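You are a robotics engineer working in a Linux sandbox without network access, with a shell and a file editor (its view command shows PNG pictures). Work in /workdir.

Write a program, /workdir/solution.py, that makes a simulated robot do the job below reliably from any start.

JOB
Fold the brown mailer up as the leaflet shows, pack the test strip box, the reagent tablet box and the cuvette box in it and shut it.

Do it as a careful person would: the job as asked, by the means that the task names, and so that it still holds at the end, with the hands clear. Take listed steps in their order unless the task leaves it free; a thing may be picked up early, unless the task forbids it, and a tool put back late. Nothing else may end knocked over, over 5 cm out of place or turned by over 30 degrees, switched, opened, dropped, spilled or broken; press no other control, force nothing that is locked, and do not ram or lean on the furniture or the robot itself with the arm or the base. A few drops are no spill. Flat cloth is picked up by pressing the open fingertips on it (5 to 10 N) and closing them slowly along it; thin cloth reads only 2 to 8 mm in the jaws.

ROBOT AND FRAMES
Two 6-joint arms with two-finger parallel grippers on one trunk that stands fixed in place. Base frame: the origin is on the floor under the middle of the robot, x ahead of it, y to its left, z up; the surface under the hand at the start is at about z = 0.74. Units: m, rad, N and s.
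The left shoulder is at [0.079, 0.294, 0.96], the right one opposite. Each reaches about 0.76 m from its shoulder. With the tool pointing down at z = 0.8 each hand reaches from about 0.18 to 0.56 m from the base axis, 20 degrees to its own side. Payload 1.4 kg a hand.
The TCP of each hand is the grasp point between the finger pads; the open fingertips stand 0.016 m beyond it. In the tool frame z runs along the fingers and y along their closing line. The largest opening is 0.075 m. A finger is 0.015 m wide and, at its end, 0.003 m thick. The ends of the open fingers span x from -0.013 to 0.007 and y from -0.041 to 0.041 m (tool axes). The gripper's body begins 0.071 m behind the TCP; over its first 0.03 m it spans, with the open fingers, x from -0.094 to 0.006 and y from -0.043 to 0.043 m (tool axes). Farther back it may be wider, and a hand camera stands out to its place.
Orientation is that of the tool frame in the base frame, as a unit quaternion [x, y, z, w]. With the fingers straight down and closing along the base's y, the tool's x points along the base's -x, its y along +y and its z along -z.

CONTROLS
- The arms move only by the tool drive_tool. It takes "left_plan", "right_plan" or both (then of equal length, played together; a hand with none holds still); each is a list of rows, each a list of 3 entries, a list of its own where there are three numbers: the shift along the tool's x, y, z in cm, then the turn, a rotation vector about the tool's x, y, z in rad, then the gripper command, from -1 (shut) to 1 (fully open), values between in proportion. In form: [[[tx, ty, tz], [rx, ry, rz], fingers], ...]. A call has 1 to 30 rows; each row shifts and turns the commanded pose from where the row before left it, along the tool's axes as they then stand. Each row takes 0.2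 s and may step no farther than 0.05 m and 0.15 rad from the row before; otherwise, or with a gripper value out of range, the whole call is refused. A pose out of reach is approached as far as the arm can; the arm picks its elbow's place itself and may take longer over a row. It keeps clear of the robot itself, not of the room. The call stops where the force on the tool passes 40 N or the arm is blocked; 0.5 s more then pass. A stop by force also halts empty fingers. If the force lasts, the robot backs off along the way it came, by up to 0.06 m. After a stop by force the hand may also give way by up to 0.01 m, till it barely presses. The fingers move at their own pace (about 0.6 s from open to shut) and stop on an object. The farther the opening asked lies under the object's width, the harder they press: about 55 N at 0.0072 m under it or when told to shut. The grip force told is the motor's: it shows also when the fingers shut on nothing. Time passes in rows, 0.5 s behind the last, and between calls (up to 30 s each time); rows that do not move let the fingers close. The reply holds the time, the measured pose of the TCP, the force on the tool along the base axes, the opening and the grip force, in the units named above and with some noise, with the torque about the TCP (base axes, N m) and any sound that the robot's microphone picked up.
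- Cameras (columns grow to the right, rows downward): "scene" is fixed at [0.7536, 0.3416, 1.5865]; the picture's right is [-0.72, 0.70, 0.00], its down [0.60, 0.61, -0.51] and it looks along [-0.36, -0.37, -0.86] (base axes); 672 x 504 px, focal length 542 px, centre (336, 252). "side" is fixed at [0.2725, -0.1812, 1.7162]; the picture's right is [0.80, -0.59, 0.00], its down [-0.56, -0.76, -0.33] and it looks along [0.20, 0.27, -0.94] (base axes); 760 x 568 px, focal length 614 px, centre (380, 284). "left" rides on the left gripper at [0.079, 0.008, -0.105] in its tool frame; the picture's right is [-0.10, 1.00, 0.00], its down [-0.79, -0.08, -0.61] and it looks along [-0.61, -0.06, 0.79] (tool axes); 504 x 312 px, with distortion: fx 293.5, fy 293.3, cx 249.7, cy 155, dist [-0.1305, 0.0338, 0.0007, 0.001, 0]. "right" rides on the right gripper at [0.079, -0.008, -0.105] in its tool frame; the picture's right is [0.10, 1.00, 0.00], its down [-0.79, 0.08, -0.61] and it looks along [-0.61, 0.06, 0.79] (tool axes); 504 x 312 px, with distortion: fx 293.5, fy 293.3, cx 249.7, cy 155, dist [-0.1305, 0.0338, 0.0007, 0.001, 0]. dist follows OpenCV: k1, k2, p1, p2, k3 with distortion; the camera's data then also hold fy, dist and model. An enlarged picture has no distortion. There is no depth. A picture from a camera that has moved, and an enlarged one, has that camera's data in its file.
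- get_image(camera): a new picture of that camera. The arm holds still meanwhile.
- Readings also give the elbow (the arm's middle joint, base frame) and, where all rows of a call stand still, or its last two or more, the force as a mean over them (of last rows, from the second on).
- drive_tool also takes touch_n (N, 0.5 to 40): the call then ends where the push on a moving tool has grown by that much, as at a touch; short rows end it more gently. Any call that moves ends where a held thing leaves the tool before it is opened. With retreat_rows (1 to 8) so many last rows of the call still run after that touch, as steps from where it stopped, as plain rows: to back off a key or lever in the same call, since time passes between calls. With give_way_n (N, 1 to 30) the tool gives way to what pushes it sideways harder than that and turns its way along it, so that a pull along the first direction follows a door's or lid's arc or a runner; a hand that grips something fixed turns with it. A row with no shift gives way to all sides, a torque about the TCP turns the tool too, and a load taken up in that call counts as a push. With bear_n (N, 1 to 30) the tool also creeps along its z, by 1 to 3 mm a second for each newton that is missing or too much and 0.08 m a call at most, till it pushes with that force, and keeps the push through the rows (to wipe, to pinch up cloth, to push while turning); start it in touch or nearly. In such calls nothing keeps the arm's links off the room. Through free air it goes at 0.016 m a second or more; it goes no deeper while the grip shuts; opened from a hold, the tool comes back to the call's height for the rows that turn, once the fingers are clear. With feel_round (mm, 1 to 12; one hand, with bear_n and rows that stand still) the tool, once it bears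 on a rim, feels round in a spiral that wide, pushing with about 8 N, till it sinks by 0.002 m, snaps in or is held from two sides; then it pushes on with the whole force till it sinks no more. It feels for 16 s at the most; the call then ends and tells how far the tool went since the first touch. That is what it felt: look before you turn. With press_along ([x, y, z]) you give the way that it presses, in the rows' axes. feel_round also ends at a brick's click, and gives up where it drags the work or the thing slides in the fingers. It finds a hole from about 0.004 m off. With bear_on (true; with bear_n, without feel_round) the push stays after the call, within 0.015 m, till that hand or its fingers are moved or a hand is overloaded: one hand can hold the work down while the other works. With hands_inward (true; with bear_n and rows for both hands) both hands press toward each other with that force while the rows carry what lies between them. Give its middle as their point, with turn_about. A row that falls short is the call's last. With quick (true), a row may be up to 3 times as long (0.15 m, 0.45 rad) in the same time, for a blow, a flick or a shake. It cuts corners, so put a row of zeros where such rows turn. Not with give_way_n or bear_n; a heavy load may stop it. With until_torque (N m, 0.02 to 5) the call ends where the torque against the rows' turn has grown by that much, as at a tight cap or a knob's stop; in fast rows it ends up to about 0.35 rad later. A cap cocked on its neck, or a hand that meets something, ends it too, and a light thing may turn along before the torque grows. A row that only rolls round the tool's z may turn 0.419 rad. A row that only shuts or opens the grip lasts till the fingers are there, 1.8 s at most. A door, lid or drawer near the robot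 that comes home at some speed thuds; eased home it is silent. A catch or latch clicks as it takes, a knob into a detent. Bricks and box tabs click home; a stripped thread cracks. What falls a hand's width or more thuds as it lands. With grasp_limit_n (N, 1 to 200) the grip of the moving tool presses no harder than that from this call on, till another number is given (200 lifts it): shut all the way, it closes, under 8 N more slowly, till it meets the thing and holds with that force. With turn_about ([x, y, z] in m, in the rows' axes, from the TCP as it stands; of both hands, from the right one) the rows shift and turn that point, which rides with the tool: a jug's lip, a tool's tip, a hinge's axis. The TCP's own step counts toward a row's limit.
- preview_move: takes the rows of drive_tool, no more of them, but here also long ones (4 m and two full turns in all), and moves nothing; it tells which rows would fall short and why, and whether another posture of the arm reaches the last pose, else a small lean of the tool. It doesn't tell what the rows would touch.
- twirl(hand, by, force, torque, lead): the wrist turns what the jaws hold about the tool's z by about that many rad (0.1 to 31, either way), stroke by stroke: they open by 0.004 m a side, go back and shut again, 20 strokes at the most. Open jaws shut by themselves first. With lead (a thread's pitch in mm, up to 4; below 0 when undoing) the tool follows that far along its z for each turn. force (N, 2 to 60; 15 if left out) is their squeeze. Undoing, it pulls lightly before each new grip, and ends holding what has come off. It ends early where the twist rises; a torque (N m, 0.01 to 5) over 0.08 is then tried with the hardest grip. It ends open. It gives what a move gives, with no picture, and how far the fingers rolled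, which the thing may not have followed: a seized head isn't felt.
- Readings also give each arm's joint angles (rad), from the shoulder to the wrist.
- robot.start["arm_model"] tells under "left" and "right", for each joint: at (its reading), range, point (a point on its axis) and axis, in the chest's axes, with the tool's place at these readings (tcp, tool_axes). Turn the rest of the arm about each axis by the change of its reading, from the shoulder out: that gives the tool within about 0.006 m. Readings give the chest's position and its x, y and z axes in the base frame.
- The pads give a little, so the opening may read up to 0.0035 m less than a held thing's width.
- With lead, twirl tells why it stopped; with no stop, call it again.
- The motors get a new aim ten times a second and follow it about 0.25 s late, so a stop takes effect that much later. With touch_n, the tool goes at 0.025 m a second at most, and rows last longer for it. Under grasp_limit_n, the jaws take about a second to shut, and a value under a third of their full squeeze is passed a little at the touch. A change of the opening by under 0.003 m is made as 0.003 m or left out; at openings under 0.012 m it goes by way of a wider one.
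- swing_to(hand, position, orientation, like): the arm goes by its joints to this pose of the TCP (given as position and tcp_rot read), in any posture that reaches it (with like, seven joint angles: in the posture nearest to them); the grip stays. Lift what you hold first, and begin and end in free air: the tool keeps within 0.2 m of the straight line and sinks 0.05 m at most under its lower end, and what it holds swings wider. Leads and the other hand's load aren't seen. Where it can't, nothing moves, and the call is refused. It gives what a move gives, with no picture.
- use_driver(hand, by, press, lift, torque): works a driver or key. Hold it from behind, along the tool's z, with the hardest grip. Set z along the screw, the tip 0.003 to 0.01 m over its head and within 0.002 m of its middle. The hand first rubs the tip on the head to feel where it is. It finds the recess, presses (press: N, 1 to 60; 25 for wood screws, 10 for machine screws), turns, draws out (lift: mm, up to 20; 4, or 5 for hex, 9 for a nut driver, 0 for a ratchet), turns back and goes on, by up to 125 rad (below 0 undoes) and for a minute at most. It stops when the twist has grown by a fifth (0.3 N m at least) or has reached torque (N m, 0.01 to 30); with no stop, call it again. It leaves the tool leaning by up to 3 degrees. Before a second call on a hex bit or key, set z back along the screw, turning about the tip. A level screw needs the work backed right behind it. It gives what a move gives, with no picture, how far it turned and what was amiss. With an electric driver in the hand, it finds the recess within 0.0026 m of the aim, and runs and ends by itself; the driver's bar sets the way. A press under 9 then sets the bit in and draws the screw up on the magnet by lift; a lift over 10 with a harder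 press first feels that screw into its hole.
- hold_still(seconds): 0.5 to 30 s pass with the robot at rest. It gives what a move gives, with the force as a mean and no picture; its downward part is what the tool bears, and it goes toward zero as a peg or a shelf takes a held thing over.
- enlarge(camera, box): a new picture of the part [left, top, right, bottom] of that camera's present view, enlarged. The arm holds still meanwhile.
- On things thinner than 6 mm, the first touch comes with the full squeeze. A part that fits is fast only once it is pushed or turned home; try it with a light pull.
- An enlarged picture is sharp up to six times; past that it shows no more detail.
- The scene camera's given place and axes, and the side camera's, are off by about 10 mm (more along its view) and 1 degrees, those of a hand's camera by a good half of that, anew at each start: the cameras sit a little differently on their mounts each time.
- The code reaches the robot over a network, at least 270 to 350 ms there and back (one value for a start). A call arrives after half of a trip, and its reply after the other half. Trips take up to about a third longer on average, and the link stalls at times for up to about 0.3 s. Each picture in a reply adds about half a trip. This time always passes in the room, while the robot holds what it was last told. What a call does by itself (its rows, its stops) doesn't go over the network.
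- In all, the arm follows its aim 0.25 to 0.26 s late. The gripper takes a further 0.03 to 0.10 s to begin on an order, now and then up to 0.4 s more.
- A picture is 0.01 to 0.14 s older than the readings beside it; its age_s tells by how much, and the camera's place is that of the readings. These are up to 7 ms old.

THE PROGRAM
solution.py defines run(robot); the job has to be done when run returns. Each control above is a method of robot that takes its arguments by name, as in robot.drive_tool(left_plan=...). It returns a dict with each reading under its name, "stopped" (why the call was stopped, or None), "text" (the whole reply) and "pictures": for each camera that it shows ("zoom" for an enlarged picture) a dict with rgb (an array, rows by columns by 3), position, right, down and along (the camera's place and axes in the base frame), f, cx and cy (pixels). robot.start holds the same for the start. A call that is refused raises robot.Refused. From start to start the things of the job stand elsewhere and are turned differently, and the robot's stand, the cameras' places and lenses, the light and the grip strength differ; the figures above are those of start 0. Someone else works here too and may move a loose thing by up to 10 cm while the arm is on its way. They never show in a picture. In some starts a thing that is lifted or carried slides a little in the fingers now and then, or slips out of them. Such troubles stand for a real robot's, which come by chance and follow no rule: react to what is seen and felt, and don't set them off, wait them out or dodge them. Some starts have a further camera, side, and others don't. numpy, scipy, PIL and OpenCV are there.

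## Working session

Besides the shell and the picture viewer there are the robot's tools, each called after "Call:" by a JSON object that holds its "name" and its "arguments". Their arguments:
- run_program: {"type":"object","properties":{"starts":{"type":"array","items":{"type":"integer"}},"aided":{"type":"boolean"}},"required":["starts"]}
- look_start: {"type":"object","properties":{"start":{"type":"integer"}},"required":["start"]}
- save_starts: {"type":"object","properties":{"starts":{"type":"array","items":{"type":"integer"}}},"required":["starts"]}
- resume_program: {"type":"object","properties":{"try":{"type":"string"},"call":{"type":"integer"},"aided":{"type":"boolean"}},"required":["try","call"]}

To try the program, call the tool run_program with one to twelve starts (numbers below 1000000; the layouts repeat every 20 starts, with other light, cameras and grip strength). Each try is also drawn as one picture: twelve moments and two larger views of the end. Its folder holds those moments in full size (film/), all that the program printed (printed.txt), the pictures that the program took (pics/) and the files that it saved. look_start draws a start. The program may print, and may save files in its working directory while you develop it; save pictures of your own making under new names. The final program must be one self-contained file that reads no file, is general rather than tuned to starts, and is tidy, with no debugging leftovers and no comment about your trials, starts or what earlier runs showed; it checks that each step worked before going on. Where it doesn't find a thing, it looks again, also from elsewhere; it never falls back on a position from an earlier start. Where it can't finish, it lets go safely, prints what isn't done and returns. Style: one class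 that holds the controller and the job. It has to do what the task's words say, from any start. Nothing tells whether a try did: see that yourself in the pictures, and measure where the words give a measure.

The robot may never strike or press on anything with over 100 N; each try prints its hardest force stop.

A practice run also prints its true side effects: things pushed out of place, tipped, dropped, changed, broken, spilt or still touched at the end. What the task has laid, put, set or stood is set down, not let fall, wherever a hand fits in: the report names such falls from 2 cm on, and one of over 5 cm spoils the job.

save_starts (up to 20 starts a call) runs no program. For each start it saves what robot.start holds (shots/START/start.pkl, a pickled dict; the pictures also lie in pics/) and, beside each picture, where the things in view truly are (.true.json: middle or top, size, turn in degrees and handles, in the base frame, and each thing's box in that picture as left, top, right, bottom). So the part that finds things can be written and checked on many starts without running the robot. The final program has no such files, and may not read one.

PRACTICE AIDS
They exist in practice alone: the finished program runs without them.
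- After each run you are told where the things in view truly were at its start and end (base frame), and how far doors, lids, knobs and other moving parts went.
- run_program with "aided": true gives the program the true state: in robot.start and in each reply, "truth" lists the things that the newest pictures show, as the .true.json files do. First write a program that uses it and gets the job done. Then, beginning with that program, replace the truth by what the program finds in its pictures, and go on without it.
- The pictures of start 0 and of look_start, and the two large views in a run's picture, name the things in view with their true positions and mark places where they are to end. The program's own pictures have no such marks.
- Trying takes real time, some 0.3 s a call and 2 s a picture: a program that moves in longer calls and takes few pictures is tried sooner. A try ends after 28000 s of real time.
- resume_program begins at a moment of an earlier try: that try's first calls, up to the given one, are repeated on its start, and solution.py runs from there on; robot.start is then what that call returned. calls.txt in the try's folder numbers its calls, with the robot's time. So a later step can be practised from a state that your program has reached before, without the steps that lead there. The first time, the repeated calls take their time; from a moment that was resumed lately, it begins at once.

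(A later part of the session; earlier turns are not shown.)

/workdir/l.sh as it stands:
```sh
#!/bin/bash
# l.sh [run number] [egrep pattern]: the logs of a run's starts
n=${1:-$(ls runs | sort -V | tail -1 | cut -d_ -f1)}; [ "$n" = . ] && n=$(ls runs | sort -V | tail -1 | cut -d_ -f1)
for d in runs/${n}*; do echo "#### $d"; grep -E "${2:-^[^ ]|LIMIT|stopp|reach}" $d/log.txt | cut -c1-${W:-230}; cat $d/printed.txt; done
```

```bash
cd /workdir; W=200 ./l.sh 070 '^(==|X|E|S)' | cut -c1-210
```

```text
#### runs/070_start10
== 0 find the mailer: call 0 t 0 real 0
== 1 make room for folding654.7701089468269: call 28 t 35 real 57
X let_go Interrupted('a pose was out of reach')
X let_go Interrupted('a pose was out of reach')
X let_go Interrupted('the cuvette box was missed')
== 2 prise the back wall up: call 99 t 164 real 206
S #110 [353.1  -6.6   7.6] err [-0.7 -0.   0.1] 
S #121 [353.2  -4.1   3.2] err [-0.5 -0.5 -0.4] 
S #147 [354.1  -3.7   2.8] err [-1.7 -0.   0.2] back=14 floor=14
== 3 lift the back wall: call 147 t 244 real 336
S #163 [354.5  -2.9   2.6] err [-0.3 -0.3  0.1] lw=13 back=49
== 4 prise the front wall up: call 163 t 280 real 404
X let_go Interrupted('stopped in row 1 (left hand): the held thing left the tool; the commanded pose is now the measured one')
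S #187 [353.6  -2.1   3.2] err [-0.2 -0.5  0.6] front=9 lw=13 back=48
== 5 fold the front wall: call 187 t 320 real 478
S #198 [388.    0.3   1.4] err [ 0.2 -0.1 -0.1] front=9 lw=13 back=48(44)
S #215 [387.9   0.5   1.5] err [ 0.2  0.1 -0.1] rfe=-12 front=86 lw=13 lfe=-12 back=45
== 6 fold the back wall: call 215 t 380 real 577
S #233 [386.4   0.8   1.8] err [-0.3  0.4  0.2] rfe=-12 front=74 lbe=-12 lw=10(13) rbe=-12 lfe=-12 back=87 lid=3
== 7 fold the left front ear in: call 233 t 423 real 647
S #250 [388.    1.    1.3] err [ 0.2 -0.4 -0.3] rfe=-12 front=86 lbe=-12 lw=10(13) rbe=-12 lfe=89 back=86 lid=3(0)
== 8 fold the right front ear in: call 250 t 463 real 716
S #267 [391.8   2.2   2.4] err [ 0.   0.9 -0.2] rfe=91(88) front=86 lbe=-12 lw=10(13) rbe=-12 lfe=89 back=85 lid=3(-0)
== 9 fold the left back ear in: call 267 t 501 real 779
S #284 [390.3   0.7   2.3] err [-0.4  0.4 -0.3] rfe=91(88) front=86 lbe=84(89) lw=10(13) rbe=-12 lfe=89 back=85
== 10 fold the right back ear in: call 284 t 541 real 858
S #301 [385.4   2.4   1.7] err [0.6 1.  0.1] rfe=91(88) front=86 lbe=84(89) lw=9(13) rbe=86(90) lfe=89 back=84 lid=3
== 11 roll the left wall: call 301 t 581 real 944
S #310 [386.    3.5   2.1] err [1.2 1.1 0.6] rfe=91(88) front=87 lbe=84(89) lw=9(13) rbe=86(90) lfe=88 back=84
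S #342 [386.7   3.1   2. ] err [ 0.9  0.7 -0.5] rfe=91(88) front=90 lbe=90 li=98(39) lt=81(56) lw=10(13) lo=90 rbe=86(90) lfe=90 back=85(88)
== 12 roll the right wall: call 342 t 653 real 1122
S #351 [386.5   6.2   1.9] err [ 1.8  2.9 -0.6] rfe=91(88) front=90(87) lbe=90 li=98 lt=81 lw=10(13) lo=90 rbe=86(90) lfe=90 back=88
S #379 [387.9   8.6   2.6] err [1.1 0.2 0.1] rfe=90 front=91 ro=90(117) rt=80(11) lbe=90 ri=99(4) li=98 lt=81 lw=10(13) lo=90 rbe=90 lfe=90 back=88 lid=2
== 13 pack the test strip box: call 379 t 719 real 1270
S #394 [387.5   9.2   2.6] err [0.8 0.8 0.1] rfe=90 front=91 ro=90 rt=80 lbe=90 ri=99 li=98 lt=81 lw=10(13) lo=90 rbe=90 lfe=90 back=89 lid=2
== 14 pack the reagent tablet box: call 394 t 752 real 1311
S #409 [387.5   8.9   2.6] err [0.7 0.5 0.1] rfe=90 front=91 ro=90 rt=80 lbe=90 ri=99 li=98 lt=81 lw=10(13) lo=90 rbe=90 lfe=90 back=89 lid=2
== 15 pack the cuvette box: call 409 t 783 real 1354
S #424 [387.5   9.5   2.7] err [0.7 1.1 0.1] rfe=90 front=91 ro=90 rt=80 lbe=90 ri=99 li=98 lt=81 lw=10(13) lo=90 rbe=90 lfe=90 back=89 lid=2
== 16 fold the flap and the right wing: call 424 t 813 real 1399
S #449 [386.3   9.3   1.5] err [ 0.5  1.  -0.1] rfe=90 front=91 ro=90 rt=81 lbe=90 ri=99 li=98 lt=81 lw=4(13) lo=90 rbe=90 lfe=90 back=90 flap=59(23)
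S #465 [391.1  11.2   1.8] err [0.4 0.9 0.2] rfe=90 front=91 ro=90 rt=81 lbe=90 ri=99 li=98 lt=81 lw=9(13) lo=90 rbe=90 lfe=90 back=90 flap=59(28) rw=86
S #481 [392.8  12.6   1.4] err [ 1.   1.2 -0.2] rfe=90 front=90 ro=90 rt=81 lbe=90 ri=99 li=98 lt=81 lw=3(13) lo=90 rbe=90 lfe=90 back=90 flap=67(27) rw=86
S #491 [393.   12.2   1. ] err [ 1.2  0.9 -0.6] rfe=90 front=90 ro=90 rt=81 lbe=90 ri=99 li=98 lt=81 lw=9(13) lo=90 rbe=90 lfe=90 back=90 flap=67(26) rw=86
S #507 [395.7  13.    0.5] err [ 0.9  1.6 -0. ] rfe=90 front=90 ro=90 rt=81 lbe=90 ri=99 li=98 lt=81 lw=4(13) lo=90 rbe=90 lfe=90 back=90 flap=67(27) rw=86
S #517 [395.7  12.4   0.3] err [ 0.9  1.1 -0.2] rfe=90 front=90 ro=90 rt=81 lbe=90 ri=99 li=98 lt=81 lw=9(13) lo=90 rbe=90 lfe=90 back=90 flap=67(27) rw=86
X FAILED fold the flap and the right wing Trouble('it did not take')
#### runs/070_start19
== 0 find the mailer: call 0 t 0 real 0
== 1 make room for folding590.8706721678691: call 28 t 32 real 52
== 2 prise the back wall up: call 65 t 100 real 135
S #76 [288.9   1.9  -3.9] err [-0.9  1.2  0.5] 
S #102 [289.5   1.6  -4. ] err [-2.4  0.9  0.4] back=15 floor=15
== 3 lift the back wall: call 102 t 154 real 221
S #118 [291.4   3.3  -4.4] err [-0.5  0.6 -0. ] back=51 lw=12
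== 4 prise the front wall up: call 118 t 188 real 274
S #129 [347.2   2.3  -1.8] err [0.4 0.6 0.6] back=51(46) lw=12
S #155 [346.2   2.7  -1.2] err [-0.7  1.   0.2] front=13 back=47 lw=12
== 5 fold the front wall: call 155 t 245 real 369
S #166 [390.6  -0.5   1.3] err [-0.2  0.8  0.7] front=13 back=47 lw=12
S #183 [390.5  -0.6   1.4] err [-0.3  0.7  0.7] rfe=-12 front=86 back=46 lfe=-12 lw=12
== 6 fold the back wall: call 183 t 302 real 471
S #201 [389.3  -0.2   1.6] err [-0.6  1.1  0. ] rfe=-12 rbe=-12 front=70 back=87 lfe=-12 lbe=-12 lw=8(12) lid=4
== 7 fold the left front ear in: call 201 t 344 real 544
S #218 [392.8  -1.7   1. ] err [-0.1 -0.3  0.4] rfe=-12 rbe=-12 front=86 back=85 lfe=90(87) lbe=-12 lw=8(12) lid=4(2)
== 8 fold the right front ear in: call 218 t 382 real 623
S #235 [394.   -0.3   1.8] err [0.1 1.  0.2] rfe=85(89) rbe=-12 front=86 back=85 lfe=90(87) lbe=-12 lw=8(12) lid=4
== 9 fold the left back ear in: call 235 t 419 real 692
S #252 [390.8  -2.    2.1] err [-0.   0.4  0.5] rfe=85(89) rbe=-12 front=86 back=84 lfe=90(87) lbe=84(86) lw=8(12) lid=4(2)
== 10 fold the right back ear in: call 252 t 457 real 751
S #269 [386.7  -1.1   1.7] err [-0.1  0.2  0.1] rfe=85(89) rbe=86(89) front=86 back=83 lfe=90(87) lbe=84(86) lw=8(12) lid=4
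== 11 roll the left wall: call 269 t 495 real 817
S #278 [390.2  -0.2   2.1] err [0.3 1.1 0.5] rfe=85(89) rbe=86(89) front=87 back=83 lfe=90(87) lbe=84(86) lw=8(12) lid=4
S #311 [393.3   0.3   1.9] err [0.4 0.6 0.3] rfe=85(89) rbe=86(89) front=90 back=86 lt=81(35) li=98(40) lo=90(94) lfe=90 lbe=90 lw=8(12) lid=4
== 12 roll the right wall: call 311 t 565 real 1014
S #320 [393.9   1.9   1.1] err [ 2.   2.2 -0.5] rfe=85(89) rbe=86(89) front=90(86) back=88 lt=81 li=98 lo=90 lfe=90 lbe=90 lw=8(12) lid=3
S #349 [395.9   3.2   1.3] err [ 1.   0.5 -0.3] ro=90 rt=82 rfe=90 rbe=90 front=90 ri=98 back=88 lt=81 li=98 lo=90 lfe=90 lbe=90 lw=8(12) lid=3(6)
== 13 pack the test strip box: call 349 t 629 real 1170
S #364 [395.8   3.1   1.3] err [ 0.9  0.4 -0.3] ro=90 rt=82 rfe=90 rbe=90 front=90 ri=98 back=89 lt=81 li=98 lo=90 lfe=90 lbe=90 lw=8(12) lid=3(6)
== 14 pack the reagent tablet box: call 364 t 660 real 1209
S #379 [395.8   2.8   1.3] err [ 0.9  0.1 -0.3] ro=90 rt=82 rfe=90 rbe=90 front=90 ri=98 back=89 lt=81 li=98 lo=90 lfe=90 lbe=90 lw=8(12) lid=3(6)
== 15 pack the cuvette box: call 379 t 690 real 1251
S #394 [395.8   3.1   1.4] err [ 1.   0.5 -0.2] ro=90 rt=82 rfe=90 rbe=90 front=90 ri=98 back=89 lt=81 li=98 lo=90 lfe=90 lbe=90 lw=8(12) lid=3
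== 16 fold the flap and the right wing: call 394 t 719 real 1291
S #419 [394.7   4.4  -0.3] err [0.8 1.7 0.1] ro=90 rt=82 rfe=90 rbe=90 front=90 ri=98 back=90 lt=81 li=98 lo=90 lfe=90 lbe=90 lw=4(12) flap=61(20)
X let_go Interrupted('a pose was out of reach')
S #433 [394.7   2.9  -0.1] err [0.8 0.2 0.3] ro=90 rt=82 rfe=90 rbe=90 front=90 ri=98 back=90 lt=81 li=98 lo=90 lfe=90 lbe=90 lw=8(12) lid=1(5) flap=61(22)
S #449 [394.6   5.5  -0.7] err [0.7 2.8 0.7] ro=90 rt=82 rfe=90 rbe=90 front=90 ri=98 back=90 lt=81 li=98 lo=90 lfe=90 lbe=90 lw=4(12) flap=64(13)
X let_go Interrupted('a pose was out of reach')
S #463 [394.1   3.8  -0.7] err [0.2 0.1 0.7] ro=90 rt=82 rfe=90 rbe=90 front=90 ri=98 back=90 lt=81 li=98 lo=90 lfe=90 lbe=90 lw=8(12) lid=1(5) flap=64(22)
S #479 [393.5   5.8  -1.1] err [0.6 2.1 0.3] ro=90 rt=82 rfe=90 rbe=90 front=90 ri=98 back=90 lt=81 li=98 lo=90 lfe=90 lbe=90 lw=4(12) flap=66(22)
X let_go Interrupted('a pose was out of reach')
S #493 [393.2   4.3  -1.2] err [0.3 0.6 0.2] ro=90 rt=82 rfe=90 rbe=90 front=90 ri=97 back=90 lt=81 li=98 lo=90 lfe=90 lbe=90 lw=8(12) lid=1(5) flap=66(21)
X FAILED fold the flap and the right wing Trouble('a pose was out of reach')
#### runs/070_start2
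== 0 find the mailer: call 0 t 0 real 0
== 1 make room for folding770.582446698435: call 28 t 36 real 56
== 2 prise the back wall up: call 71 t 129 real 164
S #82 [359.   -1.    3.2] err [-1.6  0.2 -0.3] 
S #108 [359.4  -0.6   3.1] err [-3.2  0.7 -0.5] back=15 floor=15
== 3 lift the back wall: call 108 t 187 real 262
S #124 [360.9   1.2   2.9] err [-0.7  0.5  0.3] back=50 lw=12 lid=1
== 4 prise the front wall up: call 124 t 224 real 316
S #150 [361.1   1.6   2.8] err [-0.5  0.8  0.2] front=15 back=50 lw=12 lid=1
== 5 fold the front wall: call 150 t 264 real 394
S #161 [388.2  -0.4   0.6] err [-0.4 -0.1 -0. ] front=15 back=50(46) lw=12 lid=1
S #178 [388.2  -0.5   0.6] err [-1.4  0.8  0. ] front=86 rfe=-12 lfe=-12 back=47 lw=12 lid=0
== 6 fold the back wall: call 178 t 324 real 497
S #196 [388.   -0.5   0.6] err [-0.6  0.8 -0. ] front=70 rfe=-12 lfe=-12 back=87 rbe=-11 lbe=-11 lw=8(12) lid=5
== 7 fold the left front ear in: call 196 t 367 real 570
S #213 [390.3  -0.8  -0.1] err [-0.3  0.5 -0.7] front=86 rfe=-12 lfe=88 back=86 rbe=-11 lbe=-11 lw=8(12) lid=5
== 8 fold the right front ear in: call 213 t 408 real 651
S #230 [392.4   1.5   0.6] err [-0.2  0.7  0. ] front=86 rfe=90 lfe=88 back=85 rbe=-11 lbe=-11 lw=8(12) lid=5
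== 9 fold the left back ear in: call 230 t 447 real 719
S #247 [387.7   0.3   0.9] err [-0.9  0.6 -0.7] front=86 rfe=90 lfe=88 back=84 rbe=-11 lbe=85(90) lw=8(12) lid=4
== 10 fold the right back ear in: call 247 t 487 real 780
S #264 [381.    1.5   0.4] err [-0.6  0.8 -0.2] front=86 rfe=90 lfe=88 back=83 rbe=87(92) lbe=85(90) lw=8(12) lid=4
== 11 roll the left wall: call 264 t 527 real 860
S #273 [380.1   0.9   0.5] err [-0.4  0.2 -0.1] front=87 rfe=90 lfe=88 back=83 rbe=87(92) lbe=85(90) lw=8(12) lid=4
S #305 [378.   -1.1   0.3] err [-0.6  1.2 -0.3] front=90 rfe=90 lfe=90 lo=90 back=85 lt=81 rbe=87(92) li=98 lbe=90 lw=8(12) lid=4
== 12 roll the right wall: call 305 t 601 real 1038
S #314 [378.8  -0.2   0.1] err [ 0.2  2.1 -0.5] front=90(87) rfe=90 lfe=90 lo=90 back=88 lt=81 rbe=87(92) li=98 lbe=90 lw=8(12) lid=4 floor=3(0)
S #344 [379.7  -0.4   0.3] err [ 0.1  0.9 -0.3] front=91 rfe=90 lfe=90 ro=90(93) rt=81(40) lo=90 ri=98(40) back=88 lt=81 rbe=90 li=98 lbe=90 lw=8(12) lid=4(7)
== 13 pack the test strip box: call 344 t 670 real 1207
S #359 [379.4  -0.7   0.2] err [-0.2  0.6 -0.4] front=91 rfe=90 lfe=90 ro=90 rt=81 lo=90 ri=98 back=89 lt=81 rbe=90 li=98 lbe=90 lw=8(12) lid=4(7)
== 14 pack the reagent tablet box: call 359 t 702 real 1248
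S #374 [379.5  -0.6   0.3] err [-0.1  0.7 -0.3] front=91 rfe=90 lfe=90 ro=90 rt=81 lo=90 ri=98 back=89 lt=81 rbe=90 li=98 lbe=90 lw=8(12) lid=4(7)
== 15 pack the cuvette box: call 374 t 733 real 1290
S #389 [379.4   0.    0.3] err [-0.2  1.3 -0.3] front=90 rfe=90 lfe=90 ro=90 rt=81 lo=90 ri=98 back=89 lt=81 rbe=90 li=98 lbe=90 lw=8(12) lid=4(7)
== 16 fold the flap and the right wing: call 389 t 763 real 1330
S #411 [378.5   2.2  -0.7] err [ 0.9  2.5 -0.3] front=90 rfe=90 lfe=90 ro=90 rt=81 lo=90 ri=98 back=90 lt=81 rbe=90 li=98 lbe=90 lw=4(12) lid=1 flap=64
S #427 [379.7   2.3  -0.7] err [ 0.1  1.6 -0.3] front=90 rfe=90 lfe=90 ro=90 rt=81 lo=90 ri=98 back=90 lt=81 rbe=90 li=98 lbe=90 lw=8(12) lid=1(4) rw=88 flap=64
== 17 fold the left wing: call 427 t 844 real 1531
S #436 [374.3   0.8  -1. ] err [-2.3 -0.9 -1.6] front=90(87) rfe=90 lfe=90 ro=90 rt=81 lo=90 ri=98 back=90 lt=81 rbe=90 li=98 lbe=90 lw=8(12) lid=2(5) rw=88 flap=64
S #452 [376.4   1.7  -0.4] err [-0.2  0.  -0. ] front=89 rfe=90 lfe=90 ro=90 rt=81 lo=90 ri=98 back=89 lt=81 rbe=90 li=98 lbe=90 lw=92(96) rw=88 flap=64
== 18 shut the lid: call 452 t 897 real 1642
X let_go Interrupted('stopped in row 2 (right hand): the held thing left the tool; the commanded pose is now the measured one')
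S #479 [384.   -2.2   3.6] err [-0.6  1.1 -0. ] front=90 rfe=90 lfe=90 ro=90 rt=81 lo=90 ri=98 back=91 lt=81 rbe=90 li=98 lbe=90 lw=92(96) lid=36 rw=88 flap=64
S #512 [378.2  -9.1   8.2] err [-0.4  1.2 -0.4] front=91 rfe=90 lfe=90 ro=90 rt=81 lo=90 ri=98 back=91 lt=81 rbe=90 li=98 lbe=90 lw=92 lid=53 rw=88 flap=59
S #545 [372.4 -17.4  15.9] err [-1.2  0.9 -0.7] front=91 rfe=90 lfe=90 ro=90 rt=81 lo=90 ri=98 back=91 lt=81 rbe=90 li=98 lbe=90 lw=91 lid=54 rw=88 flap=58
X FAILED shut the lid Trouble('stopped in row 2 (right hand): the held thing left the tool; the commanded pose is now the measured one')
#### runs/070_start8
== 0 find the mailer: call 0 t 0 real 0
== 1 make room for folding602.1454249517582: call 28 t 34 real 54
X let_go Interrupted('a pose was out of reach')
X FAILED make room for folding Interrupted('a pose was out of reach')
```

```bash
cd /workdir && sed -n '/== 1 /,/== 2 /p' runs/070_start8/log.txt | cut -c1-330; sed -n '/== 1 /,/== 2 /p' runs/070_start10/log.txt | cut -c1-330
```

```text
== 1 make room for folding602.1454249517582: call 28 t 34 real 54
  #29 search:846 |l [-29 161 171] e[0.9 0.7 0.8] F[2 0 1] g75.1 |r [ -31 -160  169] e[-0.6 -0.5 -0.9] F[3 1 2] g75.1 > 
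  #30 search:847 |l [385 249 210] e[ 0.3 -1.1 -0.1] F[1 0 0] g75.1 |r [ 383 -250  210] e[-1.7 -0.4 -0.4] F[2 1 0] g75.1 > 
  #33 search:847 |l [386 377 212] e[ 0.7 -3.1  1.9] F[ 0  0 -1] g75.1 |r [ 383 -381  211] e[-2.  -1.4  0.5] F[-2  0  0] g75.1 > 
  #36 search:847 |l [370 496 209] e[ 0.1 -3.5 -0.7] F[-2  0 -1] g75.1 |r [ 368 -499  208] e[-2.1  0.8 -2.3] F[-3  1 -1] g75.1 > 
  #39 search:847 |l [400 400 199] e[ 0.2  0.  -0.7] F[3 0 1] g75.1 |r [ 398 -401  200] e[-1.6 -1.4 -0.2] F[ 5 -2  1] g75.1 > 
  #42 search:848 |l [-32 159 171] e[-1.6 -0.7  1.4] F[-1  1 -1] g75.1 |r [ -31 -158  171] e[-1.1  1.5  0.7] F[-1 -1  0] g75.1 > 
B search {'tsb': (3, [array([248.5, 391.1,   5. ])]), 'rtb': (3, [array([548.7, 321.9,  80.5])]), 'cb': (6, [array([ 211.8, -328.1,   59. ])])}
  #43 close_look:838 |l [250 392 122] e[1.1 0.9 0.6] F[0 0 0] g75.1 > 
B #44 tsb 0.96 [246.5 392.8   5. ] err [-2.6 -0.2 -0.2]
  #45 pick_up:883 |l [251 393   7] e[ 0.3 -0.5  1.3] F[-1  1  2] g65.9 > 
  #46 pick_up:885 |l [250 392   7] e[-0.2 -0.8  1. ] F[0 0 0] g41.3 > 
  #47 carry:892 |l [385 429   7] e[ 0.8 -1.3  0.8] F[-2 -1  1] g41.3 > 
  #48 carry:899 |l [380 429  94] e[ 1.4 -1.3 -1.7] F[ 0  0 -1] g47.3 > 
  #49 close_look:838 |l [385 429 120] e[ 0.9 -0.  -1.3] F[ 4  2 -1] g75.1 > 
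B #50 tsb 0.41 [770.7 361.6  -7. ] err [388.6 -67.3  -7.2] 0.96 [380.6 430.4  -0.5] err [-1.5  1.5 -0.7]
  #51 close_look:838 |l [547 323 121] e[-1.4  1.3  0.1] F[-1  0  0] g75.1 > 
B #52 rtb 0.95 [549.8 323.1  79. ] err [-0.4  1.1 -0.2]
  #53 pick_up:883 |l [547 321 110] e[ -2.7  -1.7 104.4] F[-6  0  0] g64.0 left hand out of reach, approached as far as the arm can: row 6 (row 6: joint 4 at its end > 
X let_go Interrupted('a pose was out of reach')
  LIMIT left [547.  321.4 110.4] [  2.  69.  23.  88.  90. -50.]
  LIMIT left [547.  321.4 110.4] [  2.  69.  23.  88.  90. -50.]
  LIMIT left [547.  321.4 110.4] [  2.  69.  23.  88.  90. -50.]
  LIMIT left [547.  321.4 110.4] [  2.  69.  23.  88.  90. -50.]
  LIMIT left [546.5 321.4 170. ] [  2.  62.  23.  94.  90. -50.]
  #54 let_go:684 |l [532 322 142] e[-14.1   0.9 -27.7] F[ 1  0 -1] g72.1 left hand out of reach, approached as far as the arm can: row 7 (row 7: joint 4 at its end > 
  #56 let_go:684 |r [ 262 -125  171] e[0. 0. 0.] F[0 0 0] g75.1 > 
  #58 close_look:838 |l [549 323 120] e[-0.9 -0.3 -1.5] F[10  0  1] g75.1 > 
B #59 rtb 0.94 [549.9 322.4  79. ] err [-0.2  0.4 -0.2]
  #60 pick_up:883 |l [549 323   7] e[-0.5  0.5  0.8] F[-1  0  2] g64.0 > 
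  #61 pick_up:885 |l [550 322   6] e[-0.3  0.1 -0.5] F[-3  0  1] g39.4 > 
  #62 carry:892 |l [489 431   7] e[-0.6  0.9  0.7] F[ 0 -1  0] g39.4 > 
  #63 carry:899 |l [485 431  93] e[-0.4  0.9 -2.6] F[-3 -1 -2] g45.6 > 
  #64 close_look:838 |l [489 432 120] e[-0.6  0.8 -0.9] F[-6 -2  0] g74.5 > 
B #65 rtb 0.98 [489.4 433.1   0. ] err [-1.7  3.2  0.8]
  #66 close_look:838 |r [ 224 -278  132] e[12.3 49.7 10.6] F[-1  0  0] g75.1 right hand out of reach, approached as far as the arm can: row 4 (row 4: the arm would mee > 
X FAILED make room for folding Interrupted('a pose was out of reach')
== 1 make room for folding654.7701089468269: call 28 t 35 real 57
  #29 search:846 |l [-30 158 170] e[-0.3 -1.7 -0.5] F[3 0 1] g75.0 |r [ -29 -160  170] e[0.9 0.5 0.2] F[-1  1  1] g75.0 > 
  #30 search:847 |l [385 249 210] e[-0.3 -0.6 -0.1] F[ 1 -2  1] g75.0 |r [ 384 -249  210] e[-0.9  0.5 -0.2] F[2 2 1] g75.0 > 
  #33 search:847 |l [384 380 211] e[-0.6  0.2  0.8] F[-3  0 -1] g75.0 |r [ 383 -380  209] e[-1.8 -0.2 -0.9] F[-2  0 -1] g75.0 > 
  #36 search:847 |l [370 500 212] e[-0.1 -0.4  2.4] F[-2 -1 -2] g75.0 |r [ 370 -498  208] e[-0.5  1.6 -2. ] F[-5  1 -2] g75.0 > 
  #39 search:847 |l [399 399 200] e[-0.7 -0.6  0.2] F[-1 -1 -1] g75.0 |r [ 399 -401  200] e[-1.5 -1.1 -0.3] F[0 1 0] g75.0 > 
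  #42 search:848 |l [-31 159 169] e[-1.1 -0.8 -1.3] F[3 0 1] g75.0 |r [ -31 -159  170] e[-0.6  1.   0.3] F[-4 -2  0] g75.0 > 
B search {'tsb': (1, [array([401.5, 492.9,  51.5])]), 'rtb': (3, [array([535. , 364.2,  74. ])]), 'cb': (5, [array([ 562.8, -220. ,  -45. ])])}
  #43 close_look:838 |l [403 494 121] e[ 1.9  0.9 -0.4] F[-3 -1  0] g75.0 > 
B #44 tsb 0.97 [402.2 495.4  52. ] err [2.4 1.  0.4]
  #45 close_look:838 |l [535 364 121] e[ 0.3 -0.5 -0.4] F[-4  0 -1] g75.0 > 
B #46 rtb 0.95 [536.9 365.7  72.5] err [ 4.2 -1.6 -0.1]
  #47 pick_up:883 |l [531 363 111] e[ -6.2  -2.9 105.2] F[3 1 1] g64.0 left hand out of reach, approached as far as the arm can: row 4 (row 4: joint 4 at its end > 
X let_go Interrupted('a pose was out of reach')
  LIMIT left [530.8 362.9 111.2] [ -3.  66.  28.  90.  90. -66.]
  LIMIT left [530.8 362.9 111.2] [ -3.  66.  28.  90.  90. -66.]
  LIMIT left [530.8 362.9 111.2] [ -3.  66.  28.  90.  90. -66.]
  LIMIT left [530.8 362.9 111.2] [ -3.  66.  28.  90.  90. -66.]
  LIMIT left [531.5 363.  170. ] [ -3.  60.  28.  96.  90. -66.]
  #48 let_go:684 |l [523 362 132] e[ -8.3  -0.6 -37.9] F[-2  0 -2] g71.9 left hand out of reach, approached as far as the arm can: row 6 (row 6: joint 4 at its end > 
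  #50 let_go:684 |r [ 348 -145  170] e[ 0.  -0.1 -0.1] F[ 0 -1  0] g75.0 > 
  #52 close_look:838 |l [536 366 121] e[-0.7 -0.2 -0.4] F[-8  0 -2] g75.0 > 
B #53 rtb 0.95 [536.8 365.9  72.5] err [ 4.  -1.4 -0.1]
  #54 pick_up:883 |l [536 364 113] e[ -0.8  -1.7 106.8] F[7 0 0] g64.0 left hand out of reach, approached as far as the arm can: row 4 (row 4: joint 4 at its end > 
X let_go Interrupted('a pose was out of reach')
  LIMIT left [536.  364.2 112.8] [ -3.  65.  30.  88.  90. -66.]
  LIMIT left [536.  364.2 112.8] [ -3.  65.  30.  88.  90. -66.]
  LIMIT left [536.  364.2 112.8] [ -3.  65.  30.  88.  90. -66.]
  LIMIT left [536.  364.2 112.8] [ -3.  65.  30.  88.  90. -66.]
  LIMIT left [535.2 364.2 170. ] [ -3.  59.  30.  94.  90. -66.]
  #55 let_go:684 |l [521 364 139] e[-14.2  -0.6 -31.2] F[-1  0 -2] g71.9 left hand out of reach, approached as far as the arm can: row 7 (row 7: joint 4 at its end > 
  #57 let_go:684 |r [ 348 -145  170] e[ 0.   0.1 -0.2] F[-1  0  0] g75.0 > 
  #59 close_look:838 |l [536 366 121] e[-0.9  0.5 -0.1] F[2 0 0] g75.0 > 
B #60 rtb 0.95 [537.9 365.6  72.5] err [ 5.2 -1.7 -0.1]
  #61 pick_up:883 |l [538 366   8] e[-0.2  0.1  2.2] F[0 0 0] g64.0 > 
  #62 pick_up:885 |l [538 366   7] e[-0.1  0.3  1.2] F[-4 -1  1] g39.6 > 
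  #63 carry:892 |l [490 430   7] e[0.4 0.2 0.7] F[ 0 -1  4] g39.6 > 
  #64 carry:899 |l [484 429  93] e[-0.6 -0.7 -3.5] F[ 3  0 -2] g45.5 > 
  #65 close_look:838 |l [490 431 120] e[-0.7  0.8 -1.1] F[9 2 0] g74.6 > 
B #66 rtb 0.97 [491.1 427.1  -1. ] err [ 4.3 -1.3 -0.6]
  #67 close_look:838 |r [ 588 -214  125] e[25.1  6.2  4.1] F[-10  -3  -2] g75.0 > 
B #68 cb 0.80 [ 596.3 -204.7  -43.5] err [33.5 15.9  0.9]
  #69 pick_up:883 |r [ 591 -198    7] e[0.7 1.1 0.8] F[-2 -2  2] g68.0 > 
  #70 pick_up:885 |r [ 591 -198    7] e[0.7 0.9 0.8] F[0 0 0] g0.0 > 
X let_go Interrupted('the cuvette box was missed')
  LIMIT left [489.6 430.7 170. ] [-12.  59.  29.  96.  90. -57.]
  #71 let_go:684 |l [488 431 150] e[ -1.1  -0.  -19.8] F[ 2  0 -1] g74.6 left hand out of reach, approached as far as the arm can: row 7 (row 7: joint 4 at its end > 
  #73 let_go:684 |r [ 552 -162   88] e[ 0.3 -1.3 -2.8] F[2 0 1] g0.0 > 
  #75 close_look:838 |r [ 558 -204  117] e[-0.3  0.2  1.4] F[-4  0 -1] g74.8 > 
B #76 cb
  #77 search:846 |l [-32 160 170] e[-1.6 -0.3 -0.1] F[3 0 1] g74.6 |r [ -30 -158  170] e[ 0.3  1.6 -0.2] F[4 1 0] g74.8 > 
  #78 search:847 |l [385 250 209] e[ 0.4 -0.2 -1.3] F[-4  0 -2] g74.6 |r [ 385 -249  210] e[-0.1  0.5 -0.2] F[2 1 1] g74.8 > 
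  #81 search:847 |l [386 380 210] e[1.3 0.5 0.4] F[-2  0 -2] g74.6 |r [ 387 -380  210] e[ 1.8 -0.4  0.1] F[-2  1 -1] g74.8 > 
  #84 search:847 |l [370 500 210] e[-0.2 -0.5 -0. ] F[-2  0 -2] g74.6 |r [ 370 -500  210] e[0.4 0.  0.3] F[-2  2 -2] g74.8 > 
  #87 search:847 |l [399 400 200] e[-0.9  0.3 -0.4] F[2 2 1] g74.6 |r [ 400 -400  199] e[-0.1 -0.3 -1.4] F[ 4 -1  2] g74.8 > 
  #90 search:848 |l [-31 160 170] e[-1.  -0.4 -0.3] F[3 0 2] g74.6 |r [ -31 -159  171] e[-1.4  1.1  1.5] F[4 1 1] g74.8 > 
B search {'tsb': (1, [array([401.6, 493.6,  51. ])]), 'rtb': (2, [array([489. , 427.1,   0.5])]), 'cb': (6, [array([ 487.1, -239.6,  -44.5])])}
  #91 close_look:838 |r [ 490 -238  124] e[3.  1.5 2.5] F[-6 -1 -1] g74.8 > 
B #92 cb 0.97 [ 489.4 -237.9  -46. ] err [0.6 1.7 0.4]
  #93 pick_up:883 |r [ 490 -237    7] e[1.  1.2 0.8] F[-4  0  2] g67.8 > 
  #94 pick_up:885 |r [ 491 -237    6] e[ 1.4  1.1 -0. ] F[-2  0  0] g43.1 > 
  #95 carry:892 |r [ 381 -430    6] e[ 1.1 -0.5  0.3] F[-2  1  2] g43.1 > 
  #96 carry:899 |r [ 375 -431   95] e[-0.4 -0.8 -1. ] F[ 1  0 -1] g49.1 > 
  #97 close_look:838 |r [ 380 -431  120] e[-1.6 -0.3 -1.3] F[ 0  0 -1] g75.0 > 
B #98 cb 0.46 [643.9 -44.4  55.5] err [260.1 386.2  55.9] 0.98 [ 384.  -429.1    0. ] err [0.2 1.5 0.4]
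  #99 clear_work_area:946 |l [-31 159 170] e[-1.3 -0.6  0. ] F[ 2 -1  0] g74.6 |r [ -32 -161  171] e[-1.7 -0.6  1.2] F[-5  0 -2] g75.0 > 
== 2 prise the back wall up: call 99 t 164 real 206
```

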